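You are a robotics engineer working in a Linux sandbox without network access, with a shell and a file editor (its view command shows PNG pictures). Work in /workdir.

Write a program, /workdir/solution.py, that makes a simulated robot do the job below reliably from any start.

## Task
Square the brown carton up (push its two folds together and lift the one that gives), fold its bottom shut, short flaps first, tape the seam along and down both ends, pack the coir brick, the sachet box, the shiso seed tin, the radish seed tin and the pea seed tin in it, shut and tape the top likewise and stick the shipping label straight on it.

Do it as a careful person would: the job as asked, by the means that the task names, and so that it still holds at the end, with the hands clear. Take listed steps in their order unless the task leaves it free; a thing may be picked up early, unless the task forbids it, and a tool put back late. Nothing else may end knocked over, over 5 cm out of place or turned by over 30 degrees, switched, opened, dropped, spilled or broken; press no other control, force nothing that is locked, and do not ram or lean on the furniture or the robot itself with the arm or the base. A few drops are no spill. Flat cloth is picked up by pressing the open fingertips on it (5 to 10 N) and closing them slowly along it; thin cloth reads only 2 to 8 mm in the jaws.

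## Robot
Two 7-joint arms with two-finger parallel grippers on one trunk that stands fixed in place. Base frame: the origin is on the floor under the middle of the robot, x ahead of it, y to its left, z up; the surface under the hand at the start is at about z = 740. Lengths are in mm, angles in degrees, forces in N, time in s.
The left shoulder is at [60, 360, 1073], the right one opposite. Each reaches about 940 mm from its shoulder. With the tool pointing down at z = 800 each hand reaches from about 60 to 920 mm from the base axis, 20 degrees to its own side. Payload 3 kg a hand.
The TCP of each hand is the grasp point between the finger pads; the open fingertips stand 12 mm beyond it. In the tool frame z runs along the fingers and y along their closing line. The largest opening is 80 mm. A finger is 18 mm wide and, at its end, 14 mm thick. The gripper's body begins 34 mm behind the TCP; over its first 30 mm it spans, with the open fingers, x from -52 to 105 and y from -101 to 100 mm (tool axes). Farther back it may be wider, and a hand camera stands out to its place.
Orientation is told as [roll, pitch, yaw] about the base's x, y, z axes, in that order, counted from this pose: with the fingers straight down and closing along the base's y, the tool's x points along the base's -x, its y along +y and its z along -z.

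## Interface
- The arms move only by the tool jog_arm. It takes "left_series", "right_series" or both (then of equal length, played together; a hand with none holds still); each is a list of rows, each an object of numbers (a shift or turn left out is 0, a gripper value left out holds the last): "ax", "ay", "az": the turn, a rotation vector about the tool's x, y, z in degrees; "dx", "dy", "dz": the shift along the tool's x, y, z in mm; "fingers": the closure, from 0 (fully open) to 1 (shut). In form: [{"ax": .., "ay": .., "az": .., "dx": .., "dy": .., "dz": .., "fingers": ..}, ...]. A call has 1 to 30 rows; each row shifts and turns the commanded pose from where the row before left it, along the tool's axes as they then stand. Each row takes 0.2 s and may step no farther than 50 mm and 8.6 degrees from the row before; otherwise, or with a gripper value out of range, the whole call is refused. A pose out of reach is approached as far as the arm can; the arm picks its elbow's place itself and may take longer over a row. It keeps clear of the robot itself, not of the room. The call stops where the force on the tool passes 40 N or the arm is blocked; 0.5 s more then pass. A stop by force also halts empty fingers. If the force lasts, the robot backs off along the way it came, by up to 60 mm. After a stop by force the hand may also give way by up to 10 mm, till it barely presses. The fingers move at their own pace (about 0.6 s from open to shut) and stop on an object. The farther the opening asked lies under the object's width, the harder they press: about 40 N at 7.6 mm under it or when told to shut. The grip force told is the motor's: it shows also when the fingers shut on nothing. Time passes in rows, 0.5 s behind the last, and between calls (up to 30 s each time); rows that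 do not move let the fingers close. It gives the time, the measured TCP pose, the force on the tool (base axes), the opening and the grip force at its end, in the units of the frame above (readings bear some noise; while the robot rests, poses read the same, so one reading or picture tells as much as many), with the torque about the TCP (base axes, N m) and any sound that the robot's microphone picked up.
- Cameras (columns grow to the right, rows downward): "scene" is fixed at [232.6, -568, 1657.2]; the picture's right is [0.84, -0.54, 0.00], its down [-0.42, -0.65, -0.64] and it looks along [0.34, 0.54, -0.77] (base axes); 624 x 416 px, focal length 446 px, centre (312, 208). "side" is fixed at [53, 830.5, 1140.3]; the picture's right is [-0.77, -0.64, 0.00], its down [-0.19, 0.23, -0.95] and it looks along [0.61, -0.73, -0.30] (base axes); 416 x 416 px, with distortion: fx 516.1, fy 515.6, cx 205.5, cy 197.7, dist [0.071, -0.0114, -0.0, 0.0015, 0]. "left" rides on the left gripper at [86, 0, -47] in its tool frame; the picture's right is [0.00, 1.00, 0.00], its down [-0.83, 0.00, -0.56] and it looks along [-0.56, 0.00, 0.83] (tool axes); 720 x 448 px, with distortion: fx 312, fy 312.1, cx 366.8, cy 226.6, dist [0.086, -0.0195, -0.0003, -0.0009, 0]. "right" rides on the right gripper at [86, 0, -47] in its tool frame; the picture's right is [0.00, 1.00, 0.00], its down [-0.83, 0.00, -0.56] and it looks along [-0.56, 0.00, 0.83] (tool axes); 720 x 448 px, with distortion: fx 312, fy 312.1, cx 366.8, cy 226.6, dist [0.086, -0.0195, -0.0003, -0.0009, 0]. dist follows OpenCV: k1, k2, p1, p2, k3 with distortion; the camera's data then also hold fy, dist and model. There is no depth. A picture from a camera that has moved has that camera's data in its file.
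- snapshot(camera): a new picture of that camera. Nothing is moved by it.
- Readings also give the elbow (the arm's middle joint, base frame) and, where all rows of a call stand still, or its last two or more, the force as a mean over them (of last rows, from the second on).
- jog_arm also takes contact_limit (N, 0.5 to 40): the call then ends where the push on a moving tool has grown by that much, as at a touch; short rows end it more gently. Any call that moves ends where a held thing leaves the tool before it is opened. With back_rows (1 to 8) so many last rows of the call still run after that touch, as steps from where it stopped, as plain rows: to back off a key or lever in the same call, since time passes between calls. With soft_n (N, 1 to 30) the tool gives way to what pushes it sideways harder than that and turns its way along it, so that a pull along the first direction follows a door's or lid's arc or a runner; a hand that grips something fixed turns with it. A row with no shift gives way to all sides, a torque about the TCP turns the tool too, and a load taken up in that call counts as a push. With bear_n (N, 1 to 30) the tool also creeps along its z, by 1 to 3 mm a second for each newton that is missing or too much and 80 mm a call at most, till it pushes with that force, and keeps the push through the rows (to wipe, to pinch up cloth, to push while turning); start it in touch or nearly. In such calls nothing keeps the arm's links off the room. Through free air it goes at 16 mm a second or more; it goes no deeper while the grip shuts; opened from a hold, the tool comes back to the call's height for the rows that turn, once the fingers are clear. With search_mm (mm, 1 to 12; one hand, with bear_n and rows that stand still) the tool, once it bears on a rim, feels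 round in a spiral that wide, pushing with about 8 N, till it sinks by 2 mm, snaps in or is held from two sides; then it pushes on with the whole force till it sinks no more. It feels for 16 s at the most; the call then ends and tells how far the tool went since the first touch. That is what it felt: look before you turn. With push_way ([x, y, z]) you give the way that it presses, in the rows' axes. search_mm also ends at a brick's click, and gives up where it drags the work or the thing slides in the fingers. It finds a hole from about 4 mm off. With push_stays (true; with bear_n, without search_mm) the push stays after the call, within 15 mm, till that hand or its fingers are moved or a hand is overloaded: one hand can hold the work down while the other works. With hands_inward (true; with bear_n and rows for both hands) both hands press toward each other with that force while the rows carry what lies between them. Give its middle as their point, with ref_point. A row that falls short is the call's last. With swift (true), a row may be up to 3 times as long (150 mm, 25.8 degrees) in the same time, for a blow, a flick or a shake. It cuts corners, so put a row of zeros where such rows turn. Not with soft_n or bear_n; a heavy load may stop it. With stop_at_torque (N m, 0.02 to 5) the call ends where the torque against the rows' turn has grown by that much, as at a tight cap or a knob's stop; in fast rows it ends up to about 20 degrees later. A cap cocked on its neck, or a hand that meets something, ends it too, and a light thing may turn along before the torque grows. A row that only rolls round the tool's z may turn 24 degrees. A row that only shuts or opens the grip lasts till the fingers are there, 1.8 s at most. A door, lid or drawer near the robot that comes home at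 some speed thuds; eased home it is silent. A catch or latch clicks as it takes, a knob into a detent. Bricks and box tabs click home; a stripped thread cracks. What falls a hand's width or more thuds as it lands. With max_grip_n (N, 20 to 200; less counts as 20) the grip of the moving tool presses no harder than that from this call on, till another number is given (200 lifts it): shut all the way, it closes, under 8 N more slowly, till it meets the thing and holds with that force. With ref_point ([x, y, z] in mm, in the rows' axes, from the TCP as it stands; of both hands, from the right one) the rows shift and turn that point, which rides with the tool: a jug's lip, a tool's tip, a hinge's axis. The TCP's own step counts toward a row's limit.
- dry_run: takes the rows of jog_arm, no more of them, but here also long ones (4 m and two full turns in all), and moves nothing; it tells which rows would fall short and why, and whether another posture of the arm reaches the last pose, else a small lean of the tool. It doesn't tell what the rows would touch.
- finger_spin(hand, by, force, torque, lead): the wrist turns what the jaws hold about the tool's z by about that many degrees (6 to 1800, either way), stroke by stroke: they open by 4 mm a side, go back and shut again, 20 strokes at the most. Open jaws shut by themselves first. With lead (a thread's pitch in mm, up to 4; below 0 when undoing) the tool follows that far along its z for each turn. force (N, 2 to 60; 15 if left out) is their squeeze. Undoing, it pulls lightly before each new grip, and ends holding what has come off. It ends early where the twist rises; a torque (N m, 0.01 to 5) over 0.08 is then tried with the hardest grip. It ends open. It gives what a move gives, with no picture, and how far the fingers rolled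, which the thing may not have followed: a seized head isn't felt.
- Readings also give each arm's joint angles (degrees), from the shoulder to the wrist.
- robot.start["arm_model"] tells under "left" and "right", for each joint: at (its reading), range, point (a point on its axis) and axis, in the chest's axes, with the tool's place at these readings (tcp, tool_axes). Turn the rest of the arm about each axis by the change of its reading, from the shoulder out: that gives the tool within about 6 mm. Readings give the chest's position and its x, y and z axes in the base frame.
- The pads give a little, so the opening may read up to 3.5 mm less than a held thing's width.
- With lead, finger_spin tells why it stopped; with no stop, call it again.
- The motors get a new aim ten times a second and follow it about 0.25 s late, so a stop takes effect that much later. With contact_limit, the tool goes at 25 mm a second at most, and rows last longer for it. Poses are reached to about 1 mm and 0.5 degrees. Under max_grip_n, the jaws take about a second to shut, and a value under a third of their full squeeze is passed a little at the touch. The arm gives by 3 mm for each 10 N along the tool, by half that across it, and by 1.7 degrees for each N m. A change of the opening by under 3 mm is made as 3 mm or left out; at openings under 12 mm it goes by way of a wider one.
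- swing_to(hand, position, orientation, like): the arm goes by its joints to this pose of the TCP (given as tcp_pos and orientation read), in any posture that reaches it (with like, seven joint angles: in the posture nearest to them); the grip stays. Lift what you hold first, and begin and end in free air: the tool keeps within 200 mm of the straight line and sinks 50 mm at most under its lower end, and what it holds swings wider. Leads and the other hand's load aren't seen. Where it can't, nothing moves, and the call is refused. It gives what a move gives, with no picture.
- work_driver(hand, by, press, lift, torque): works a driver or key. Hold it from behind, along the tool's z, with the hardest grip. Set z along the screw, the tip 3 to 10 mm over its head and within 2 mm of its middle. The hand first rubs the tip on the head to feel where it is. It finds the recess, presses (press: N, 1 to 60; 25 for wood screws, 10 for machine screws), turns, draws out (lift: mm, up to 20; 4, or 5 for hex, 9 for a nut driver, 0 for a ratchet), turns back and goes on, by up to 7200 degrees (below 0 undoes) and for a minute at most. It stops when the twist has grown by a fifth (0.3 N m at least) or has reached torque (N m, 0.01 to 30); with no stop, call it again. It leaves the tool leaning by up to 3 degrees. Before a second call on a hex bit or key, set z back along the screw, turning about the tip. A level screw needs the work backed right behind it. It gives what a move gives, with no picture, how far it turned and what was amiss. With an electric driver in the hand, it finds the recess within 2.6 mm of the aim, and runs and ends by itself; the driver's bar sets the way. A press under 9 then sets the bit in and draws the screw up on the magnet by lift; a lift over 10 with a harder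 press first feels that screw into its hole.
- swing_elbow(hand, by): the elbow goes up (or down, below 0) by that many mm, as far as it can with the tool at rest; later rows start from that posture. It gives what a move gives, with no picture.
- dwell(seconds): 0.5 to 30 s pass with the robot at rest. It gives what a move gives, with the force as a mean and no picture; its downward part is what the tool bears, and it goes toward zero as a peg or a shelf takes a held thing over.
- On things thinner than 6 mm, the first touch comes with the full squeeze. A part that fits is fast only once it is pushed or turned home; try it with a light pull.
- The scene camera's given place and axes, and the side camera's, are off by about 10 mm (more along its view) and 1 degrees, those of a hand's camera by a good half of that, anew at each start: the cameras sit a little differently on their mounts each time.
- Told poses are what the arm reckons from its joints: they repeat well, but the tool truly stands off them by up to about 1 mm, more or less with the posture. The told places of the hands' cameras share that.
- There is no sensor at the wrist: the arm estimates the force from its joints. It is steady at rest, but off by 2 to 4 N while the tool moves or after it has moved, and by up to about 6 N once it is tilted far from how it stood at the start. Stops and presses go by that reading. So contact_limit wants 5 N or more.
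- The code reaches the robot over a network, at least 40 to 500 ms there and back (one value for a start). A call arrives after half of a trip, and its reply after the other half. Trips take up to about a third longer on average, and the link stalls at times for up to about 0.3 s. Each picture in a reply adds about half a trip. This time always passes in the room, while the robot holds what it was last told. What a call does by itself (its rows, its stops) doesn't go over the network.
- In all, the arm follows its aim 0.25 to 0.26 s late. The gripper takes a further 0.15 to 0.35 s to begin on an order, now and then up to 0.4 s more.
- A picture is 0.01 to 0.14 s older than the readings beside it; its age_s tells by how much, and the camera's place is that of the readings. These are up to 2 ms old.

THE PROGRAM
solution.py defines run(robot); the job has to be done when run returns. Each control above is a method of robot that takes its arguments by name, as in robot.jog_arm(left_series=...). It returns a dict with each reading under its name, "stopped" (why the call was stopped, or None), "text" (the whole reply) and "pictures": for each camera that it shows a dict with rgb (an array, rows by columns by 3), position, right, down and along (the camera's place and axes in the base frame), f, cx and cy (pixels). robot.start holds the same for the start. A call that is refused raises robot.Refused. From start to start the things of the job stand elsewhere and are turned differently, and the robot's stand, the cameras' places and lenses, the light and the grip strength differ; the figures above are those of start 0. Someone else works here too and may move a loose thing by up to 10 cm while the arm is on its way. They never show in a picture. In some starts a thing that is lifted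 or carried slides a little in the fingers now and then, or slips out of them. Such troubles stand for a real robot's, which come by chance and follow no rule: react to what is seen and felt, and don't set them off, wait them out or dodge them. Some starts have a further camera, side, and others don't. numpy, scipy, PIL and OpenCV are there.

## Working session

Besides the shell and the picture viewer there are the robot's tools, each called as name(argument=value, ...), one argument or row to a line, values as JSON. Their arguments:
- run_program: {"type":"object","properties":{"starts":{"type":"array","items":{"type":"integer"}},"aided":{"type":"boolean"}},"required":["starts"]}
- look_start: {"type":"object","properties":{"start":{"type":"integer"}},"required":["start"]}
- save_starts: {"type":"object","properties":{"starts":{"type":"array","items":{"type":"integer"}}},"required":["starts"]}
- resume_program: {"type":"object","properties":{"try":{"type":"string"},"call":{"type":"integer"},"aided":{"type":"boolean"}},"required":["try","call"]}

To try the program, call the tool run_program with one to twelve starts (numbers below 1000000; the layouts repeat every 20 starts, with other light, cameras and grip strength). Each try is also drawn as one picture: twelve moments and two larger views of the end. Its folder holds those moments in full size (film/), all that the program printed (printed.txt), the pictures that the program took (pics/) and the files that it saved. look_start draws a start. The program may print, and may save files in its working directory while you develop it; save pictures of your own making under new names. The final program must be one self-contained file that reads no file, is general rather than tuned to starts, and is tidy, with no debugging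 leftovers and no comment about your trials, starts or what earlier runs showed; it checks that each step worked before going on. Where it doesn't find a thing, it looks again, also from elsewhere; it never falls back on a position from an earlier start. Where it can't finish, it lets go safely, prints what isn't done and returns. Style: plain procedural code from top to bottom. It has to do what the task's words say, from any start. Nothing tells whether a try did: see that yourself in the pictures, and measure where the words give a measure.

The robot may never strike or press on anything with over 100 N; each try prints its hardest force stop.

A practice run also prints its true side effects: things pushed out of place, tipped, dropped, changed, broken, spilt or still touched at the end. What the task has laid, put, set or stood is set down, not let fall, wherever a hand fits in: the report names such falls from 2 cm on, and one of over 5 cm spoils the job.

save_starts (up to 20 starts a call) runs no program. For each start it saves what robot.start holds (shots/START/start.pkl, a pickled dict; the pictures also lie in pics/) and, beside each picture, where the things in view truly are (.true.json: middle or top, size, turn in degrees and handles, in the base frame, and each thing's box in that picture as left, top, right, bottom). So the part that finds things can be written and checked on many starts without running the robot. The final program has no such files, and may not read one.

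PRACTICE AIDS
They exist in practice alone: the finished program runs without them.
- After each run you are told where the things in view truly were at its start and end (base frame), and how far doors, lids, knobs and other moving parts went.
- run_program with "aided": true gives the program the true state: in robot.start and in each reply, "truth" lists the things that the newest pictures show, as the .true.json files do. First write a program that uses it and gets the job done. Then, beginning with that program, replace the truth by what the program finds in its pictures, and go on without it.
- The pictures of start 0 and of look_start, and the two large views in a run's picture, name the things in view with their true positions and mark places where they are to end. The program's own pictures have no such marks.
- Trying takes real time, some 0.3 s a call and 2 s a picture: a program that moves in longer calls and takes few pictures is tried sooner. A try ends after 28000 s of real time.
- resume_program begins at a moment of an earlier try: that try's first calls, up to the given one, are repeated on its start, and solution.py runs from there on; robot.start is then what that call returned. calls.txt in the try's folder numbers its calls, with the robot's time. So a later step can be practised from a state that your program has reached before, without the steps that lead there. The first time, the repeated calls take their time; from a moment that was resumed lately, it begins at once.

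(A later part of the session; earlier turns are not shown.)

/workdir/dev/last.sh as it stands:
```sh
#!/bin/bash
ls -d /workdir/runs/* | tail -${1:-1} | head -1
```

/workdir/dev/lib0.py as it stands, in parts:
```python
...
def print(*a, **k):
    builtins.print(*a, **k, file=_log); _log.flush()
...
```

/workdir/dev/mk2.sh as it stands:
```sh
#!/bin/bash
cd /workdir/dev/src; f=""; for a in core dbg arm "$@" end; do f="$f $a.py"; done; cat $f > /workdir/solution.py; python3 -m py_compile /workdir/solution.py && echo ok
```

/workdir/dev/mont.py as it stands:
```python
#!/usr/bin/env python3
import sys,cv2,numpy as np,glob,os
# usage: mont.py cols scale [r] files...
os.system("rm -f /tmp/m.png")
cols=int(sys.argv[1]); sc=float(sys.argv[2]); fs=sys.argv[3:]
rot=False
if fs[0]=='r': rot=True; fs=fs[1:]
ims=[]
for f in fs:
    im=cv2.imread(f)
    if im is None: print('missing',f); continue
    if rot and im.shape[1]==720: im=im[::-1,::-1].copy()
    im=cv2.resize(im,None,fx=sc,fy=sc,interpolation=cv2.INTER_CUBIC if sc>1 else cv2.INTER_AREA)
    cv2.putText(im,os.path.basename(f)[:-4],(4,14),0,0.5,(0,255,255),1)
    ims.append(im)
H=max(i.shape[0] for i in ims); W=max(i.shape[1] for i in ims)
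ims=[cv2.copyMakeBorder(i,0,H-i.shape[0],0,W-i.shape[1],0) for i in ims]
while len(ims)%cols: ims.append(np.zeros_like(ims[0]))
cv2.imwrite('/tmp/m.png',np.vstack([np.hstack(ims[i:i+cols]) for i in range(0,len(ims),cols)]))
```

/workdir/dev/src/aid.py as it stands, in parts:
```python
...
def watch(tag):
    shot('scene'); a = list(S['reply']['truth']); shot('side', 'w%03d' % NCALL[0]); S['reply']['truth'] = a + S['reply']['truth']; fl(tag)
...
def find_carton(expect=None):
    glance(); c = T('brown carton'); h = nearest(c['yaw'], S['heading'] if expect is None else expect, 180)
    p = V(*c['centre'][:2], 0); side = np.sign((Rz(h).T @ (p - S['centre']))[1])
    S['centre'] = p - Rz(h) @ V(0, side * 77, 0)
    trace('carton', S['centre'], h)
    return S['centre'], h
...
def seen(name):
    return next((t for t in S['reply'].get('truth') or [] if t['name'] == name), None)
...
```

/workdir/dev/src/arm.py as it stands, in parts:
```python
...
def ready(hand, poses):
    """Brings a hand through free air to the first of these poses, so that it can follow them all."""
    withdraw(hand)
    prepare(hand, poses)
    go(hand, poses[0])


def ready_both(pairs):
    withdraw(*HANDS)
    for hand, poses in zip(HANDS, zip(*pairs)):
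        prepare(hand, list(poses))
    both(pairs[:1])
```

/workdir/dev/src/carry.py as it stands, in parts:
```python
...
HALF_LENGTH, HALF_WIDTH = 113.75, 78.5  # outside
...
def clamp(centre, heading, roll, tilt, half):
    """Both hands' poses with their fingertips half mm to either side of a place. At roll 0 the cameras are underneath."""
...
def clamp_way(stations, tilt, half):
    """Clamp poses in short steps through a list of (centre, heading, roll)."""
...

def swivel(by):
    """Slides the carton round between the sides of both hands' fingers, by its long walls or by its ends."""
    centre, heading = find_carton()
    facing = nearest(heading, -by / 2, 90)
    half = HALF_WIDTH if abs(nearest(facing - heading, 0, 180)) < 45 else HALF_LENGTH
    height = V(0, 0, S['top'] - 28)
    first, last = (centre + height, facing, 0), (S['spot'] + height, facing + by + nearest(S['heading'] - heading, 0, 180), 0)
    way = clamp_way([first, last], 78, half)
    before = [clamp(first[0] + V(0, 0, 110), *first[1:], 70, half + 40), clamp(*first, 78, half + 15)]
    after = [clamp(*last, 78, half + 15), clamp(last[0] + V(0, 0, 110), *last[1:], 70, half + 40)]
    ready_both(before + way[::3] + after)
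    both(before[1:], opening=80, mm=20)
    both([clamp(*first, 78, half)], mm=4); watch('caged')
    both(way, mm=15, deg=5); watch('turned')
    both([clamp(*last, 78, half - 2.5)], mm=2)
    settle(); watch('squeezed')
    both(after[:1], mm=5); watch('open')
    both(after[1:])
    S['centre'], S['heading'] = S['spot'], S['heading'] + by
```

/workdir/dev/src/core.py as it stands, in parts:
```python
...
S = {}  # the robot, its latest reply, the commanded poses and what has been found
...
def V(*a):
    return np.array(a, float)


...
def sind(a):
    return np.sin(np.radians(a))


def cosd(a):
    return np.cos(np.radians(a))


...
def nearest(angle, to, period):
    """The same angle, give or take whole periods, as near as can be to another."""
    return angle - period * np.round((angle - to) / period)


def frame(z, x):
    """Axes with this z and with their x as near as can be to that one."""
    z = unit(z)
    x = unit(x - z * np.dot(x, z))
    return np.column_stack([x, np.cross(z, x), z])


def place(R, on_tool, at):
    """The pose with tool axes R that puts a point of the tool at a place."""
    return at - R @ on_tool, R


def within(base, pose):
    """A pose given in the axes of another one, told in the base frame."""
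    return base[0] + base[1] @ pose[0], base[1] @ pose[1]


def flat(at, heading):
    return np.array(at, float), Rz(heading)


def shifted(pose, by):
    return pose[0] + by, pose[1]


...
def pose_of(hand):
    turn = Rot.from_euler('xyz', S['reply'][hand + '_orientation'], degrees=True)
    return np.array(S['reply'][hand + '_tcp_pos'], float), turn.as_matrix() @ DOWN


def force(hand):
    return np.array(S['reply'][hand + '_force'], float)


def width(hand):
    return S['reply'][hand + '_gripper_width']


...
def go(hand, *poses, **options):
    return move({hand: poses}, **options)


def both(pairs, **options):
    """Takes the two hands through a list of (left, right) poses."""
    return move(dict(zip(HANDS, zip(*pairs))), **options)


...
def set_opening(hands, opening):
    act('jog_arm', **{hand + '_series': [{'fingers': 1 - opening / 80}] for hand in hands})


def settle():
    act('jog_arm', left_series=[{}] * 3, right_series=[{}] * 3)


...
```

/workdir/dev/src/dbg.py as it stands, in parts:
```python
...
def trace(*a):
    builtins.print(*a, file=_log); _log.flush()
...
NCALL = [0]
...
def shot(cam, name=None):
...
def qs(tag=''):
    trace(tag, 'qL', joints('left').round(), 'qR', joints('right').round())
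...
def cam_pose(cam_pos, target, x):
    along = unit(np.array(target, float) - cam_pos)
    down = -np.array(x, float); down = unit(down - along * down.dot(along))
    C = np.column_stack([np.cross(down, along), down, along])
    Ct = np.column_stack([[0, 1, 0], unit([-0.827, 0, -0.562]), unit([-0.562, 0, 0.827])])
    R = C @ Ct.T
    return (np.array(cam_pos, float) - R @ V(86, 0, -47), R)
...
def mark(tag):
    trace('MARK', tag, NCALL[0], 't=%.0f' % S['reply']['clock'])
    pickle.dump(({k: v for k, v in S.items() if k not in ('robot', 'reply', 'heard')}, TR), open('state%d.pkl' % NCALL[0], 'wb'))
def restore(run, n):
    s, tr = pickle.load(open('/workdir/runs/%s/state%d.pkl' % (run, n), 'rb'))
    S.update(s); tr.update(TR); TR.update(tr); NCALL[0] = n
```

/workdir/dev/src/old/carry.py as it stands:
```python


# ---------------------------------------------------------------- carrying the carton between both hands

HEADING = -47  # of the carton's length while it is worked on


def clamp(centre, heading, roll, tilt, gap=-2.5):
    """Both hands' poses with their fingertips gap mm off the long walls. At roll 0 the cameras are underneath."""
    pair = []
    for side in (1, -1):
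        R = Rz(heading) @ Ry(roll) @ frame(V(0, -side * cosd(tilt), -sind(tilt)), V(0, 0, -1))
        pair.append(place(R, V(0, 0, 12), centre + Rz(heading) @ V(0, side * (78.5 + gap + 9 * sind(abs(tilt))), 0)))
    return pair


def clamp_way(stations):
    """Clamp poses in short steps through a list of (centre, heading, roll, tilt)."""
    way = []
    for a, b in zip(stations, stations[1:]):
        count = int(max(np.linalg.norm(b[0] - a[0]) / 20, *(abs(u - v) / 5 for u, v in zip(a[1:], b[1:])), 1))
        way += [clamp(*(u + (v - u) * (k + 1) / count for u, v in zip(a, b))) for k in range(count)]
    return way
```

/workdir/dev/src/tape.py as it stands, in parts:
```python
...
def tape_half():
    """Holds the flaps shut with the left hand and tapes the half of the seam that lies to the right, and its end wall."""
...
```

```bash
cd /workdir/dev; python3 - <<'E'
import pickle, numpy as np
np.set_printoptions(precision=0, suppress=True, linewidth=220)
T=pickle.load(open('truth_all.pkl','rb'))
for n,t in T.items():
    L=t.get('shipping label'); g=t.get('red tape gun'); b=t.get('picking board'); lf=t.get('carton leaflet'); ts=t.get('white t-shirt')
    if not L: print(n,'no label'); continue
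    L=np.array(L['centre'][:2]); gy=g['centre'][1] if g else L[1]+180
    spot=np.array([np.clip(560,L[0]-70,L[0]+15),gy+250])
    d=None
    if b:
        a=np.radians(b['yaw']); R=np.array([[np.cos(a),-np.sin(a)],[np.sin(a),np.cos(a)]])
        q=np.abs(R.T@(spot-b['centre'][:2]))-[95,140]; d=np.linalg.norm(np.maximum(q,0))
    print(n,'L',L,'gun-L',g and np.array(g['centre'][:2])-L,'spot-L',spot-L,'board dist',d and round(d),'leaflet-L',lf and (np.array(lf['centre'][:2])-L, lf['yaw'], lf['size']),'shirt',ts and np.array(ts['centre'][:2])-spot, [k for k in t if 'carton' not in k and k not in ('coir brick','sachet box','shiso seed tin','radish seed tin','pea seed tin','shipping label','picking board','red tape gun','white t-shirt','label feeder')])
E
```

```text
0 L [ 639. -457.] gun-L None spot-L [-70. 430.] board dist 233 leaflet-L None shirt None []
1 L [ 512. -456.] gun-L None spot-L [ 15. 430.] board dist 323 leaflet-L None shirt None []
2 L [ 523. -452.] gun-L [-23. 162.] spot-L [ 15. 412.] board dist 240 leaflet-L (array([306., 262.]), -86.0, [420.0, 193.0, 265.0]) shirt None []
3 L [ 662. -518.] gun-L None spot-L [-70. 430.] board dist None leaflet-L None shirt None []
4 L [ 533. -408.] gun-L None spot-L [ 15. 430.] board dist None leaflet-L None shirt None []
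5 L [ 483. -409.] gun-L [ 15. 173.] spot-L [ 15. 423.] board dist 298 leaflet-L None shirt None []
6 L [ 649. -406.] gun-L None spot-L [-70. 430.] board dist 257 leaflet-L None shirt None []
7 L [ 472. -400.] gun-L None spot-L [ 15. 430.] board dist 294 leaflet-L None shirt None []
8 L [ 622. -500.] gun-L None spot-L [-62. 430.] board dist 284 leaflet-L None shirt None []
9 L [ 522. -550.] gun-L None spot-L [ 15. 430.] board dist None leaflet-L None shirt None []
10 L [ 700. -362.] gun-L [-80. 208.] spot-L [-70. 458.] board dist None leaflet-L None shirt None []
11 L [ 660. -506.] gun-L [-53. 183.] spot-L [-70. 433.] board dist 277 leaflet-L None shirt None []
12 L [ 622. -550.] gun-L None spot-L [-62. 430.] board dist 267 leaflet-L None shirt None []
13 L [ 488. -461.] gun-L None spot-L [ 15. 430.] board dist 227 leaflet-L (array([296., 234.]), -96.0, [420.0, 193.0, 265.0]) shirt None []
14 L [ 672. -456.] gun-L None spot-L [-70. 430.] board dist 259 leaflet-L None shirt None []
15 L [ 621. -471.] gun-L None spot-L [-61. 430.] board dist 287 leaflet-L None shirt None []
16 L [ 622. -400.] gun-L None spot-L [-62. 430.] board dist 215 leaflet-L None shirt None []
17 L [ 550. -454.] gun-L [-60. 167.] spot-L [ 10. 417.] board dist 261 leaflet-L (array([281., 233.]), -86.0, [420.0, 193.0, 265.0]) shirt None []
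18 L [ 621. -508.] gun-L [-20. 181.] spot-L [-61. 431.] board dist None leaflet-L None shirt None []
19 L [ 572. -450.] gun-L None spot-L [-12. 430.] board dist 229 leaflet-L None shirt None []
```

```bash
cd /workdir/dev/src; python3 - <<'E'
s=open('carry.py').read()
a=s.index('def swivel')
s=s[:a]+'''def swivel(by):
    """Slides the carton round between the sides of both hands' fingers, by its long walls or by its ends."""
    centre, heading = find_carton()
    facing = nearest(heading, -by / 2, 90)
    half = HALF_WIDTH if abs(nearest(facing - heading, 0, 180)) < 45 else HALF_LENGTH
    height, end = V(0, 0, S['top'] - 28), S['spot'] + V(0, 25 * (S['heading'] + by != 0), 0)
    first, last = (centre + height, facing, 0), (end + height, facing + by + nearest(S['heading'] - heading, 0, 180), 0)
    way = clamp_way([first, last], 78, half - 2)
    before = [clamp(first[0] + V(0, 0, 110), *first[1:], 70, half + 40), clamp(*first, 78, half + 15)]
    after = [clamp(*last, 78, half + 15), clamp(last[0] + V(0, 0, 110), *last[1:], 70, half + 40)]
    ready_both(before + way[::3] + after)
    both(before[1:], opening=80, mm=20)
    both([clamp(*first, 78, half - 2)], mm=4); watch('caged')
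    both(way, mm=15, deg=5); watch('turned')
    both(after[:1], mm=5); watch('open')
    both(after[1:])
    S['centre'], S['heading'] = end, S['heading'] + by
'''
open('carry.py','w').write(s)
E
cat > t9.py <<'E'
def trial():
    restore('081_start16', 721)
    swivel(90)
    swivel(90); mark('round')
    tape_half(); mark('taped')
    L = S['label']
    for i, (off, x) in enumerate((((-170, 0, 120), (-1, 0, 0)), ((-160, 0, 20), (0, 0, 1)), ((-60, 130, 60), (0, 0, 1)), ((-30, 0, 170), (-1, 0, 0)))):
        pose = cam_pose(L + V(*off), L + V(-20, 0, 0), V(*x))
        trace(pose)
        try:
            ready('right', [shifted(pose, V(0, 0, 100)), pose]); 
            if i in (0, 3):
                go('right', pose); shot('right', 'lab%d' % i); trace([t for t in S['reply']['truth'] if 'label' in t['name']]); go('right', shifted(pose, V(0, 0, 100)))
        except Trouble as e: trace(e)
E
python3 - <<'E'
s=open('/workdir/dev/src/t9.py').read()
s=s.replace("((-160, 0, 20), (0, 0, 1)), ((-60, 130, 60), (0, 0, 1)), ","").replace("if i in (0, 3):","if 1:").replace("((-170, 0, 120), (-1, 0, 0))","((-190, 0, 110), (-1, 0, 0))")
open('/workdir/dev/src/t9.py','w').write(s)
E
../mk2.sh square carry flaps tape pack aid t9; ls /workdir/runs/*/lab* 2>/dev/null | head
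```

```text
ok
/workdir/runs/002_start16/label1.pkl
/workdir/runs/002_start16/label1.png
```

resume_program(
  try="081_start16",
  call=721,
  aided=true,
)

```text
start 16: the program ran to its end; ended at 1421 s after 125 calls; force stops 0; side effects: none; picture: runs/082_start16/film.png
truly, at the start (base frame, mm): brown carton middle [560.0, 105.0, 742.0], turned -90.0 degrees; coir brick middle [514.0, 429.0, 763.0], turned 44.0 degrees; brown carton inside top [515.0, 105.0, 818.0], turned -90.0 degrees; sachet box middle [606.0, 323.0, 761.0], turned 37.0 degrees; shiso seed tin middle [691.0, 368.0, 766.0], turned 33.0 degrees; radish seed tin middle [631.0, 438.0, 766.0], turned 43.0 degrees; pea seed tin middle [571.0, 507.0, 766.0], turned 53.0 degrees; shipping label middle [622.0, -400.0, 815.0], turned -90.0 degrees; brown carton back bottom flap middle [471.0, -45.0, 751.0], turned to 0.0 degrees (shut 90.0, open 0.0); brown carton right bottom flap middle [475.0, -80.0, 744.0], turned to -0.0 degrees (shut 90.0, open 0.0); brown carton back wall middle [560.0, -45.0, 751.0], turned to 178.0 degrees (shut 90.0, open 0.0); brown carton right wall middle [560.0, -80.0, 744.0], turned to 2.0 degrees (shut 90.0, open 0.0); picking board middle [595.0, 406.0, 743.0], turned 41.0 degrees; brown carton back top flap middle [649.0, -45.0, 751.0], turned to 0.0 degrees (shut 90.0, open 0.0); brown carton right top flap middle [645.0, -80.0, 744.0], turned to -0.0 degrees (shut 90.0, open 0.0); brown carton front bottom flap middle [471.0, 105.0, 742.0], turned to 0.0 degrees (shut 90.0, open 0.0)
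truly, at the end (base frame, mm): brown carton middle [477.0, -43.0, 792.0], turned 127.0 degrees; sachet box middle [546.0, -52.0, 762.0], turned 127.0 degrees; shipping label middle [622.0, -400.0, 815.0], turned -90.0 degrees; brown carton right top flap middle [494.0, 63.0, 838.0], turned to 91.7 degrees (shut 90.0, open 0.0); brown carton back top flap middle [568.0, 28.0, 843.0], turned to 90.3 degrees (shut 90.0, open 0.0); brown carton front top flap middle [507.0, -20.0, 843.0], turned to 90.3 degrees (shut 90.0, open 0.0); brown carton left top flap middle [581.0, -56.0, 839.0], turned to 90.3 degrees (shut 90.0, open 0.0); brown carton right wall middle [471.0, 93.0, 792.0], turned to 89.0 degrees (shut 90.0, open 0.0); brown carton back wall middle [598.0, 51.0, 792.0], turned to 91.0 degrees (shut 90.0, open 0.0); label feeder middle [655.0, -400.0, 777.0], turned -90.0 degrees; brown carton left wall middle [605.0, -86.0, 792.0], turned to 89.0 degrees (shut 90.0, open 0.0); red tape gun middle [590.0, -233.0, 769.0], turned 1.0 degrees; carton leaflet middle [885.0, -190.0, 873.0], turned -90.0 degrees; rubber band packet middle [905.0, -565.0, 757.0], turned -86.0 degrees; spare tape roll middle [1007.0, -551.0, 812.0], turned 130.0 degrees; picking board middle [595.0, 406.0, 743.0], turned 41.0 degrees
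truly, parts that move: brown carton back bottom flap turns from 90 (shut) to 0 (open) degrees: 0 at the start, 0 to 90 on the way, 90 at the end; brown carton right bottom flap turns from 90 (shut) to 0 (open) degrees: -0 at the start, -0 to 89.7 on the way, 89.7 at the end; brown carton back wall turns from 90 (shut) to 0 (open) degrees: 178 at the start, 90.9 to 178 on the way, 91 at the end; brown carton right wall turns from 90 (shut) to 0 (open) degrees: 2 at the start, 2 to 89.1 on the way, 89 at the end; brown carton back top flap turns from 90 (shut) to 0 (open) degrees: 0 at the start, -115.9 to 90.4 on the way, 90.3 at the end; brown carton right top flap turns from 90 (shut) to 0 (open) degrees: -0 at the start, -124.1 to 156.3 on the way, 91.7 at the end; brown carton front bottom flap turns from 90 (shut) to 0 (open) degrees: 0 at the start, 0 to 90.1 on the way, 90 at the end; brown carton front top flap turns from 90 (shut) to 0 (open) degrees: 0.6 at the start, -115 to 90.3 on the way, 90.3 at the end
```

```bash
cd $(/workdir/dev/last.sh); grep -v "swung\|^ready\|  best\|  plan\|^{'name\|^ qL" log.txt | cut -c1-400 | tail -60; python3 /workdir/dev/mont.py 2 1 lab0.png lab1.png tape*.png
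```

```text
carton [550.   10.5   0. ] -50.0
caged #733 t=1220 c=[609.0, 61.0, 792.0] yaw -50.0 tilt 90 [89.0] baT=90 frT=90 leT=90 riB=90 riT=92 | FL[ 6.3  4.7 -0.2] FR[-6.9 -5.6  1. ]
turned #736 t=1227 c=[507.0, 80.0, 792.0] yaw 40.0 tilt 90 [89.0] baT=90 frT=90 leT=90 riB=90 riT=92 | FL[-4.   7.1 -0.1] FR[ 5.2 -6.1 -0.1]
open #739 t=1230 c=[507.0, 80.0, 792.0] yaw 40.0 tilt 90 [89.0] baT=90 frT=90 leT=90 riB=90 riT=92 | FL[0.8 0.5 0.3] FR[0.4 0.5 0.4]
carton [556.5  21.    0. ] 40.0
caged #752 t=1250 c=[508.0, 80.0, 792.0] yaw 39.0 tilt 90 [89.0] baB=90 baT=90 frB=90 frT=90 leT=90 riT=92 | FL[ 6.1  4.6 -0.3] FR[-4.8 -3.6  1.8]
turned #755 t=1258 c=[477.0, -43.0, 792.0] yaw 127.0 tilt 90 [89.0] baB=90 baT=90 frB=90 frT=90 leT=90 riT=92 | FL[-1.6  4.2 -1.3] FR[ 2.7 -4.   0.7]
open #758 t=1260 c=[477.0, -43.0, 792.0] yaw 127.0 tilt 90 [89.0] baB=90 baT=90 frB=90 frT=90 leT=90 riT=92 | FL[ 1.2 -0.2 -0.4] FR[-0.1  1.1  0.2]
MARK round 759 t=1263
carton [538.5   3.3   0. ] -53.0
gun ([591.0, -234.0, 769.0], 1.0)
caught #776 t=1285 c=[477.0, -43.0, 792.0] yaw 127.0 tilt 90 [89.0] baT=90 frT=90 leT=90 riT=92 | FL[0.6 1.2 0.5] FR[-0.5  1.6  0.6]
held #780 t=1290 c=[477.0, -43.0, 792.0] yaw 127.0 tilt 90 [89.0] baT=90 frT=90 leT=90 riT=92 | FL[-2.5  4.9 16.1] FR[-0.4  1.2  1.1]
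gripped #791 roller [344.5 -16.9 767.3] F [-1.8 -0.5  1.2] Ty 0.20 w 21.9 gun [ 0.4 -0.7  0.3] FL [-4.5  1.2 15.5] [477, -43] 127 
grip 20.3
near #795 roller [171.9  -0.2 854.9] F [-1.5 -0.1 -1.7] Ty -0.07 w 21.9 gun [ 1.7 -0.7  0.1] FL [-4.6  1.  16. ] [477, -43] 127 
wall -1.5 #804 roller [126.4  -1.6 815.3] F [ 1.6  0.9 -1.1] Ty -0.36 w 21.9 gun [ 0.8 -0.1  0.2] FL [-4.3  1.1 15.7] [477, -43] 127 
pressed #806 roller [126.   -1.3 814.8] F [ 4.1  1.2 -1.2] Ty -0.52 w 21.9 gun [ 0.9 -0.9  0.6] FL [-4.5  1.  15.9] [477, -43] 127 ['rip']
low #807 roller [125.5  -1.4 788.9] F [ 3.7  0.8 -0.8] Ty -0.52 w 21.9 gun [1.2 0.1 0.6] FL [-5.6  0.9 17. ] [477, -43] 127 ['rip, snap, rip']
   #808 t=1347 ['heard: snap, rip']
high #808 roller [124.5  -1.6 841.2] F [ 2.8  0.4 -3.2] Ty -0.61 w 22.4 gun [ 1.3  0.7 -0.2] FL [-4.3  0.7 15.8] [477, -43] 127 ['snap, rip']
top -3.0 #818 roller [102.2   0.2 857.6] F [-1.8 -0.1  4.3] Ty 0.51 w 21.9 gun [ 1.8 -1.1  0.4] FL [-2.3  1.4 15.4] [477, -43] 127 ['rip']
pressed #820 roller [100.7   0.2 855.8] F [-1.7 -0.4  7.3] Ty 0.62 w 22.1 gun [ 1.7 -1.7  0.5] FL [-2.1  1.5 15.3] [477, -43] 127 
end #821 roller [-14.    0.8 855.4] F [ 0.1 -0.4  6.4] Ty 0.68 w 22.1 gun [ 1.6 -1.7  0.7] FL [-2.1  0.9 15.6] [477, -43] 127 ['rip, rip, rip, rip']
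   #822 t=1377 ['heard: snap']
off #822 roller [ 99.2   0.6 906.3] F [-2.1  0.4 -3.3] Ty -0.11 w 21.9 gun [ 1.7 -0.2  0.7] FL [-3.1  1.  15.9] [477, -43] 127 ['snap']
back #825 roller [343.  -16.3 781.4] F [-0.4  0.6 -2.8] Ty 0.21 w 21.9 gun [ 1.  -0.2 -0.5] FL [-2.9  1.1 16. ] [477, -43] 127 
released #831 t=1398 c=[477.0, -43.0, 792.0] yaw 127.0 tilt 90 [89.0] baT=90 frT=90 leT=90 riT=92 | FL[0.3 0.5 0.7] FR[-0.2  2.3  1.3]
MARK taped 833 t=1400
(array([ 529.5, -400. ,  915.2]), array([[-0.9,  0. ,  0.4],
       [ 0. ,  1. ,  0. ],
       [-0.4,  0. , -0.9]]))
[{'name': 'shipping label', 'centre': [622.0, -400.0, 815.0], 'size': [76.0, 100.0, 0.0], 'yaw': -90.0, 'tilt': 0, 'foot_top_z': [814.0, 816.0]}, {'name': 'label feeder', 'centre': [655.0, -400.0, 777.0], 'size': [120.0, 118.0, 75.0], 'yaw': -90.0, 'tilt': 0, 'foot_top_z': [740.0, 815.0]}]
(array([ 641.8, -400. ,  900.6]), array([[-0.9,  0. , -0.5],
       [ 0. ,  1. ,  0. ],
       [ 0.5,  0. , -0.9]]))
[{'name': 'shipping label', 'centre': [622.0, -400.0, 815.0], 'size': [76.0, 100.0, 0.0], 'yaw': -90.0, 'tilt': 0, 'foot_top_z': [814.0, 816.0]}, {'name': 'label feeder', 'centre': [655.0, -400.0, 777.0], 'size': [120.0, 118.0, 75.0], 'yaw': -90.0, 'tilt': 0, 'foot_top_z': [740.0, 815.0]}]
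```

View /tmp/m.png

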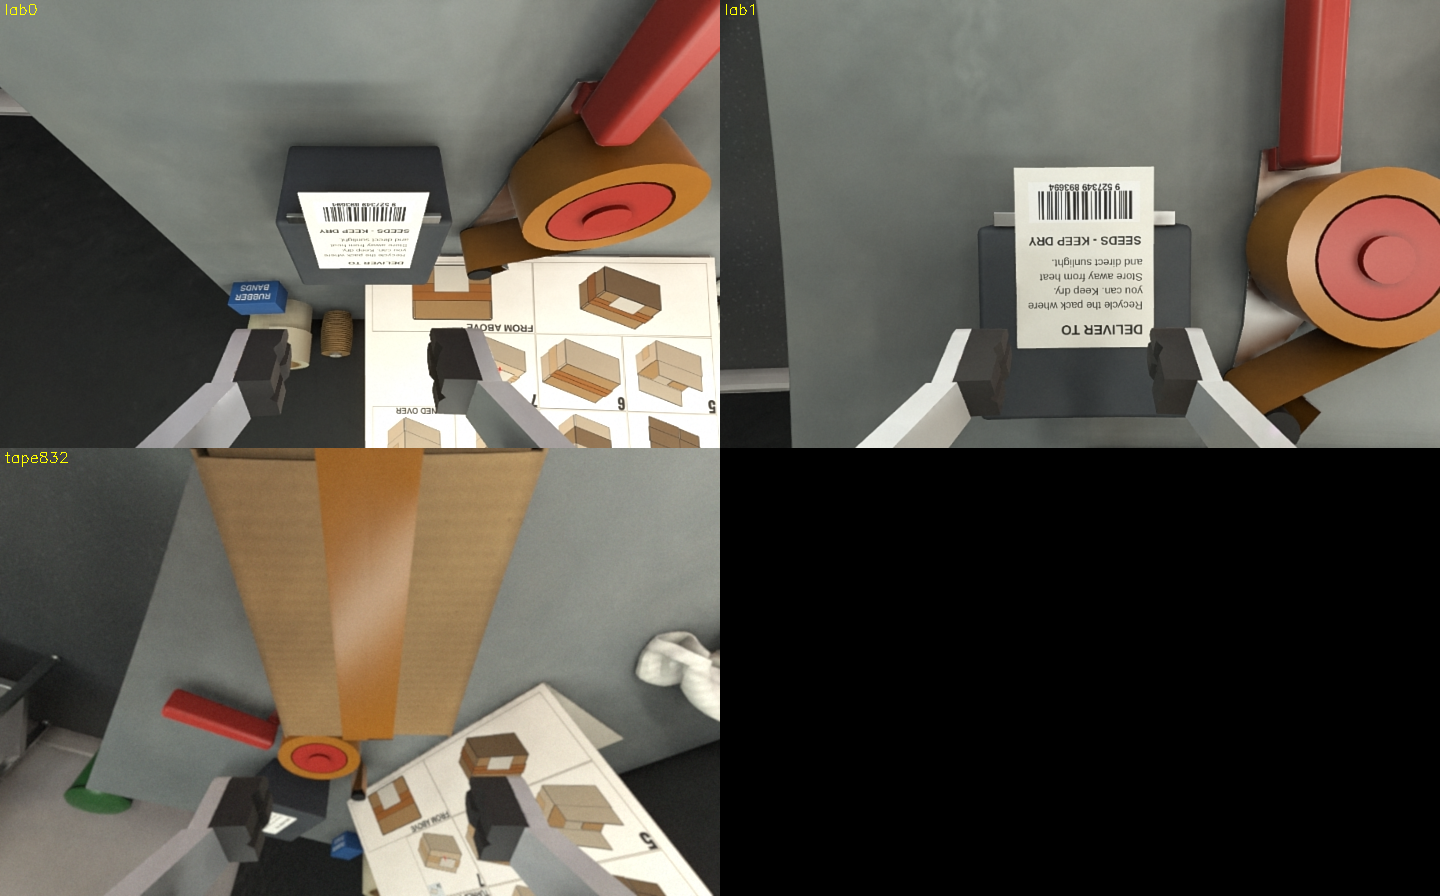

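```bash
cd /workdir/dev/src; cat > label.py <<'E'


# ---------------------------------------------------------------- labelling

def pinch(label, pitch, back=0, up=0):
    """The right hand's pose with its fingertips over and under the near end of a label, pointing down along it."""
    R = frame(V(cosd(pitch), 0, -sind(pitch)), V(0, -1, 0))
    return within(label, place(R, V(0, 0, 12 + back), V(-35, 0, 1 + up)))
E
cat >> aid.py <<'E'
def find_label():
    t = T('shipping label'); return flat(V(*t['centre']), nearest(t['yaw'] + 90, 0, 180))
def lw(tag):
    shot('scene', 's%03d' % NCALL[0]); t = seen('shipping label'); shot('right', 'r%03d' % NCALL[0]); t = t or seen('shipping label'); shot('left', 'l%03d' % NCALL[0]); t = t or seen('shipping label')
    trace(tag, NCALL[0], t and {k: v for k, v in t.items() if k not in ('name', 'box')}, 'w', width('right'), 'FR', force('right'), 'FL', force('left'), 'p', pose_of('right')[0])
E
cat > t9.py <<'E'
def trial():
    restore('082_start16', 833)
    label = find_label()
    ready('left', [cam_pose(V(560, -60, 1060), label[0], V(0, 0, 1))])
    ready('right', [pinch(label, 40, 60, 150), pinch(label, 40, 50), pinch(label, 40), pinch(label, 40, 0, 150)]); qs()
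    go('right', pinch(label, 40, 50, 20), opening=32); go('right', pinch(label, 40), mm=8); lw('at')
    set_opening(['right'], 0); settle(); lw('pinched'); mark('pinched')
    for up in (10, 25, 45, 70, 100):
        go('right', pinch(label, 40, 0, up), mm=4); lw(up)
    mark('up')
E
../mk2.sh square carry flaps tape pack label aid t9
```

```text
ok
```

resume_program(
  try="082_start16",
  call=833,
  aided=true,
)

```text
start 16: the program ran to its end; ended at 1454 s after 42 calls; force stops 0; side effects: kit label is still touched; picture: runs/083_start16/film.png
truly, at the start (base frame, mm): brown carton middle [560.0, 105.0, 742.0], turned -90.0 degrees; coir brick middle [514.0, 429.0, 763.0], turned 44.0 degrees; brown carton inside top [515.0, 105.0, 818.0], turned -90.0 degrees; sachet box middle [606.0, 323.0, 761.0], turned 37.0 degrees; shiso seed tin middle [691.0, 368.0, 766.0], turned 33.0 degrees; radish seed tin middle [631.0, 438.0, 766.0], turned 43.0 degrees; pea seed tin middle [571.0, 507.0, 766.0], turned 53.0 degrees; shipping label middle [622.0, -400.0, 815.0], turned -90.0 degrees; brown carton back bottom flap middle [471.0, -45.0, 751.0], turned to 0.0 degrees (shut 90.0, open 0.0); brown carton right bottom flap middle [475.0, -80.0, 744.0], turned to -0.0 degrees (shut 90.0, open 0.0); brown carton back wall middle [560.0, -45.0, 751.0], turned to 178.0 degrees (shut 90.0, open 0.0); brown carton right wall middle [560.0, -80.0, 744.0], turned to 2.0 degrees (shut 90.0, open 0.0); picking board middle [595.0, 406.0, 743.0], turned 41.0 degrees; brown carton back top flap middle [649.0, -45.0, 751.0], turned to 0.0 degrees (shut 90.0, open 0.0); brown carton right top flap middle [645.0, -80.0, 744.0], turned to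 -0.0 degrees (shut 90.0, open 0.0); brown carton front bottom flap middle [471.0, 105.0, 742.0], turned to 0.0 degrees (shut 90.0, open 0.0)
truly, at the end (base frame, mm): brown carton middle [475.0, -45.0, 792.0], turned 127.0 degrees; shipping label middle [613.0, -400.0, 887.0], turned -90.0 degrees; brown carton left top flap middle [579.0, -58.0, 839.0], turned to 90.2 degrees (shut 90.0, open 0.0); brown carton front top flap middle [505.0, -22.0, 843.0], turned to 90.3 degrees (shut 90.0, open 0.0); label feeder middle [656.0, -400.0, 777.0], turned -90.0 degrees; brown carton back top flap middle [566.0, 26.0, 843.0], turned to 90.3 degrees (shut 90.0, open 0.0); brown carton left wall middle [602.0, -88.0, 792.0], turned to 89.0 degrees (shut 90.0, open 0.0); brown carton right top flap middle [492.0, 61.0, 838.0], turned to 91.7 degrees (shut 90.0, open 0.0); red tape gun middle [590.0, -234.0, 769.0], turned 1.0 degrees; brown carton back wall middle [597.0, 49.0, 792.0], turned to 91.0 degrees (shut 90.0, open 0.0); brown carton front bottom flap middle [505.0, -22.0, 742.0], turned to 90.0 degrees (shut 90.0, open 0.0); brown carton right wall middle [469.0, 92.0, 792.0], turned to 89.0 degrees (shut 90.0, open 0.0); carton leaflet middle [885.0, -190.0, 873.0], turned -90.0 degrees; rubber band packet middle [905.0, -565.0, 757.0], turned -86.0 degrees
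truly, parts that move: brown carton back bottom flap turns from 90 (shut) to 0 (open) degrees: 0 at the start, 0 to 90 on the way, 90 at the end; brown carton right bottom flap turns from 90 (shut) to 0 (open) degrees: -0 at the start, -0 to -0 on the way, -0 at the end; brown carton back wall turns from 90 (shut) to 0 (open) degrees: 178 at the start, 91 to 178 on the way, 91 at the end; brown carton right wall turns from 90 (shut) to 0 (open) degrees: 2 at the start, 2 to 89 on the way, 89 at the end; brown carton back top flap turns from 90 (shut) to 0 (open) degrees: 0 at the start, 0 to 90.4 on the way, 90.3 at the end; brown carton right top flap turns from 90 (shut) to 0 (open) degrees: -0 at the start, -0 to 92.2 on the way, 91.7 at the end; brown carton front bottom flap turns from 90 (shut) to 0 (open) degrees: 0 at the start, 0 to 90 on the way, 90 at the end; brown carton left top flap turns from 90 (shut) to 0 (open) degrees: 90 at the start, 89.9 to 90.4 on the way, 90.2 at the end
```

```bash
cd $(/workdir/dev/last.sh); grep -v "swung" log.txt | cut -c1-400 | tail -40; python3 /workdir/dev/mont.py 4 0.6 r*.png s8*.png
```

```text
ready left direct -2/q2
   best 39/q4
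   plan 16 1 27
ready right direct -28/q6
   best 10/q5
   plan 4 1 29
 qL [-23.  52.  64. 113. 107.  34.  12.] qR [ -72.  -50.   74.  154.  119.   37. -177.]
at 850 {'centre': [622.0, -400.0, 815.0], 'size': [76.0, 100.0, 0.0], 'yaw': -90.0, 'tilt': 0, 'foot_top_z': [814.0, 816.0]} w 32.1 FR [-1.4  2.8  2.1] FL [-0.4  0.7 -1.4] p [ 577.8 -399.6  822.9]
pinched 855 {'centre': [623.0, -400.0, 820.0], 'size': [76.0, 100.0, 0.0], 'yaw': -90.0, 'tilt': 0, 'foot_top_z': [815.0, 824.0]} w 4.9 FR [-7.9  2.2  9.9] FL [-0.1  1.  -1.2] p [ 574.7 -400.1  826.8]
MARK pinched 855 t=1434
10 859 {'centre': [626.0, -400.0, 825.0], 'size': [76.0, 100.0, 0.0], 'yaw': -90.0, 'tilt': 0, 'foot_top_z': [815.0, 836.0]} w 0.5 FR [3.5 1.1 6.4] FL [-0.3  0.8 -1.2] p [ 579.  -400.   836.2]
25 863 {'centre': [624.0, -399.0, 831.0], 'size': [76.0, 100.0, 0.0], 'yaw': -90.0, 'tilt': 16, 'foot_top_z': [815.0, 848.0]} w 0.3 FR [ 0.   2.4 -0.6] FL [-0.3  0.9 -1.2] p [ 578.5 -399.6  848.2]
45 867 {'centre': [621.0, -400.0, 842.0], 'size': [76.0, 100.0, 0.0], 'yaw': -90.0, 'tilt': 32, 'foot_top_z': [815.0, 868.0]} w 0.3 FR [-0.2  1.6 -0.1] FL [-0.2  1.  -1.2] p [ 578.2 -399.8  868.9]
70 871 {'centre': [613.0, -400.0, 857.0], 'size': [76.0, 100.0, 0.0], 'yaw': -90.0, 'tilt': 48, 'foot_top_z': [821.0, 893.0]} w 0.3 FR [-0.2  2.4  0.9] FL [-0.4  1.2 -1. ] p [ 578.  -399.6  893.9]
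100 875 {'centre': [613.0, -400.0, 887.0], 'size': [76.0, 100.0, 0.0], 'yaw': -90.0, 'tilt': 48, 'foot_top_z': [851.0, 924.0]} w 0.3 FR [-1.2  2.9  0.9] FL [-0.2  1.3 -1.3] p [ 577.7 -399.7  924.1]
MARK up 875 t=1452
```

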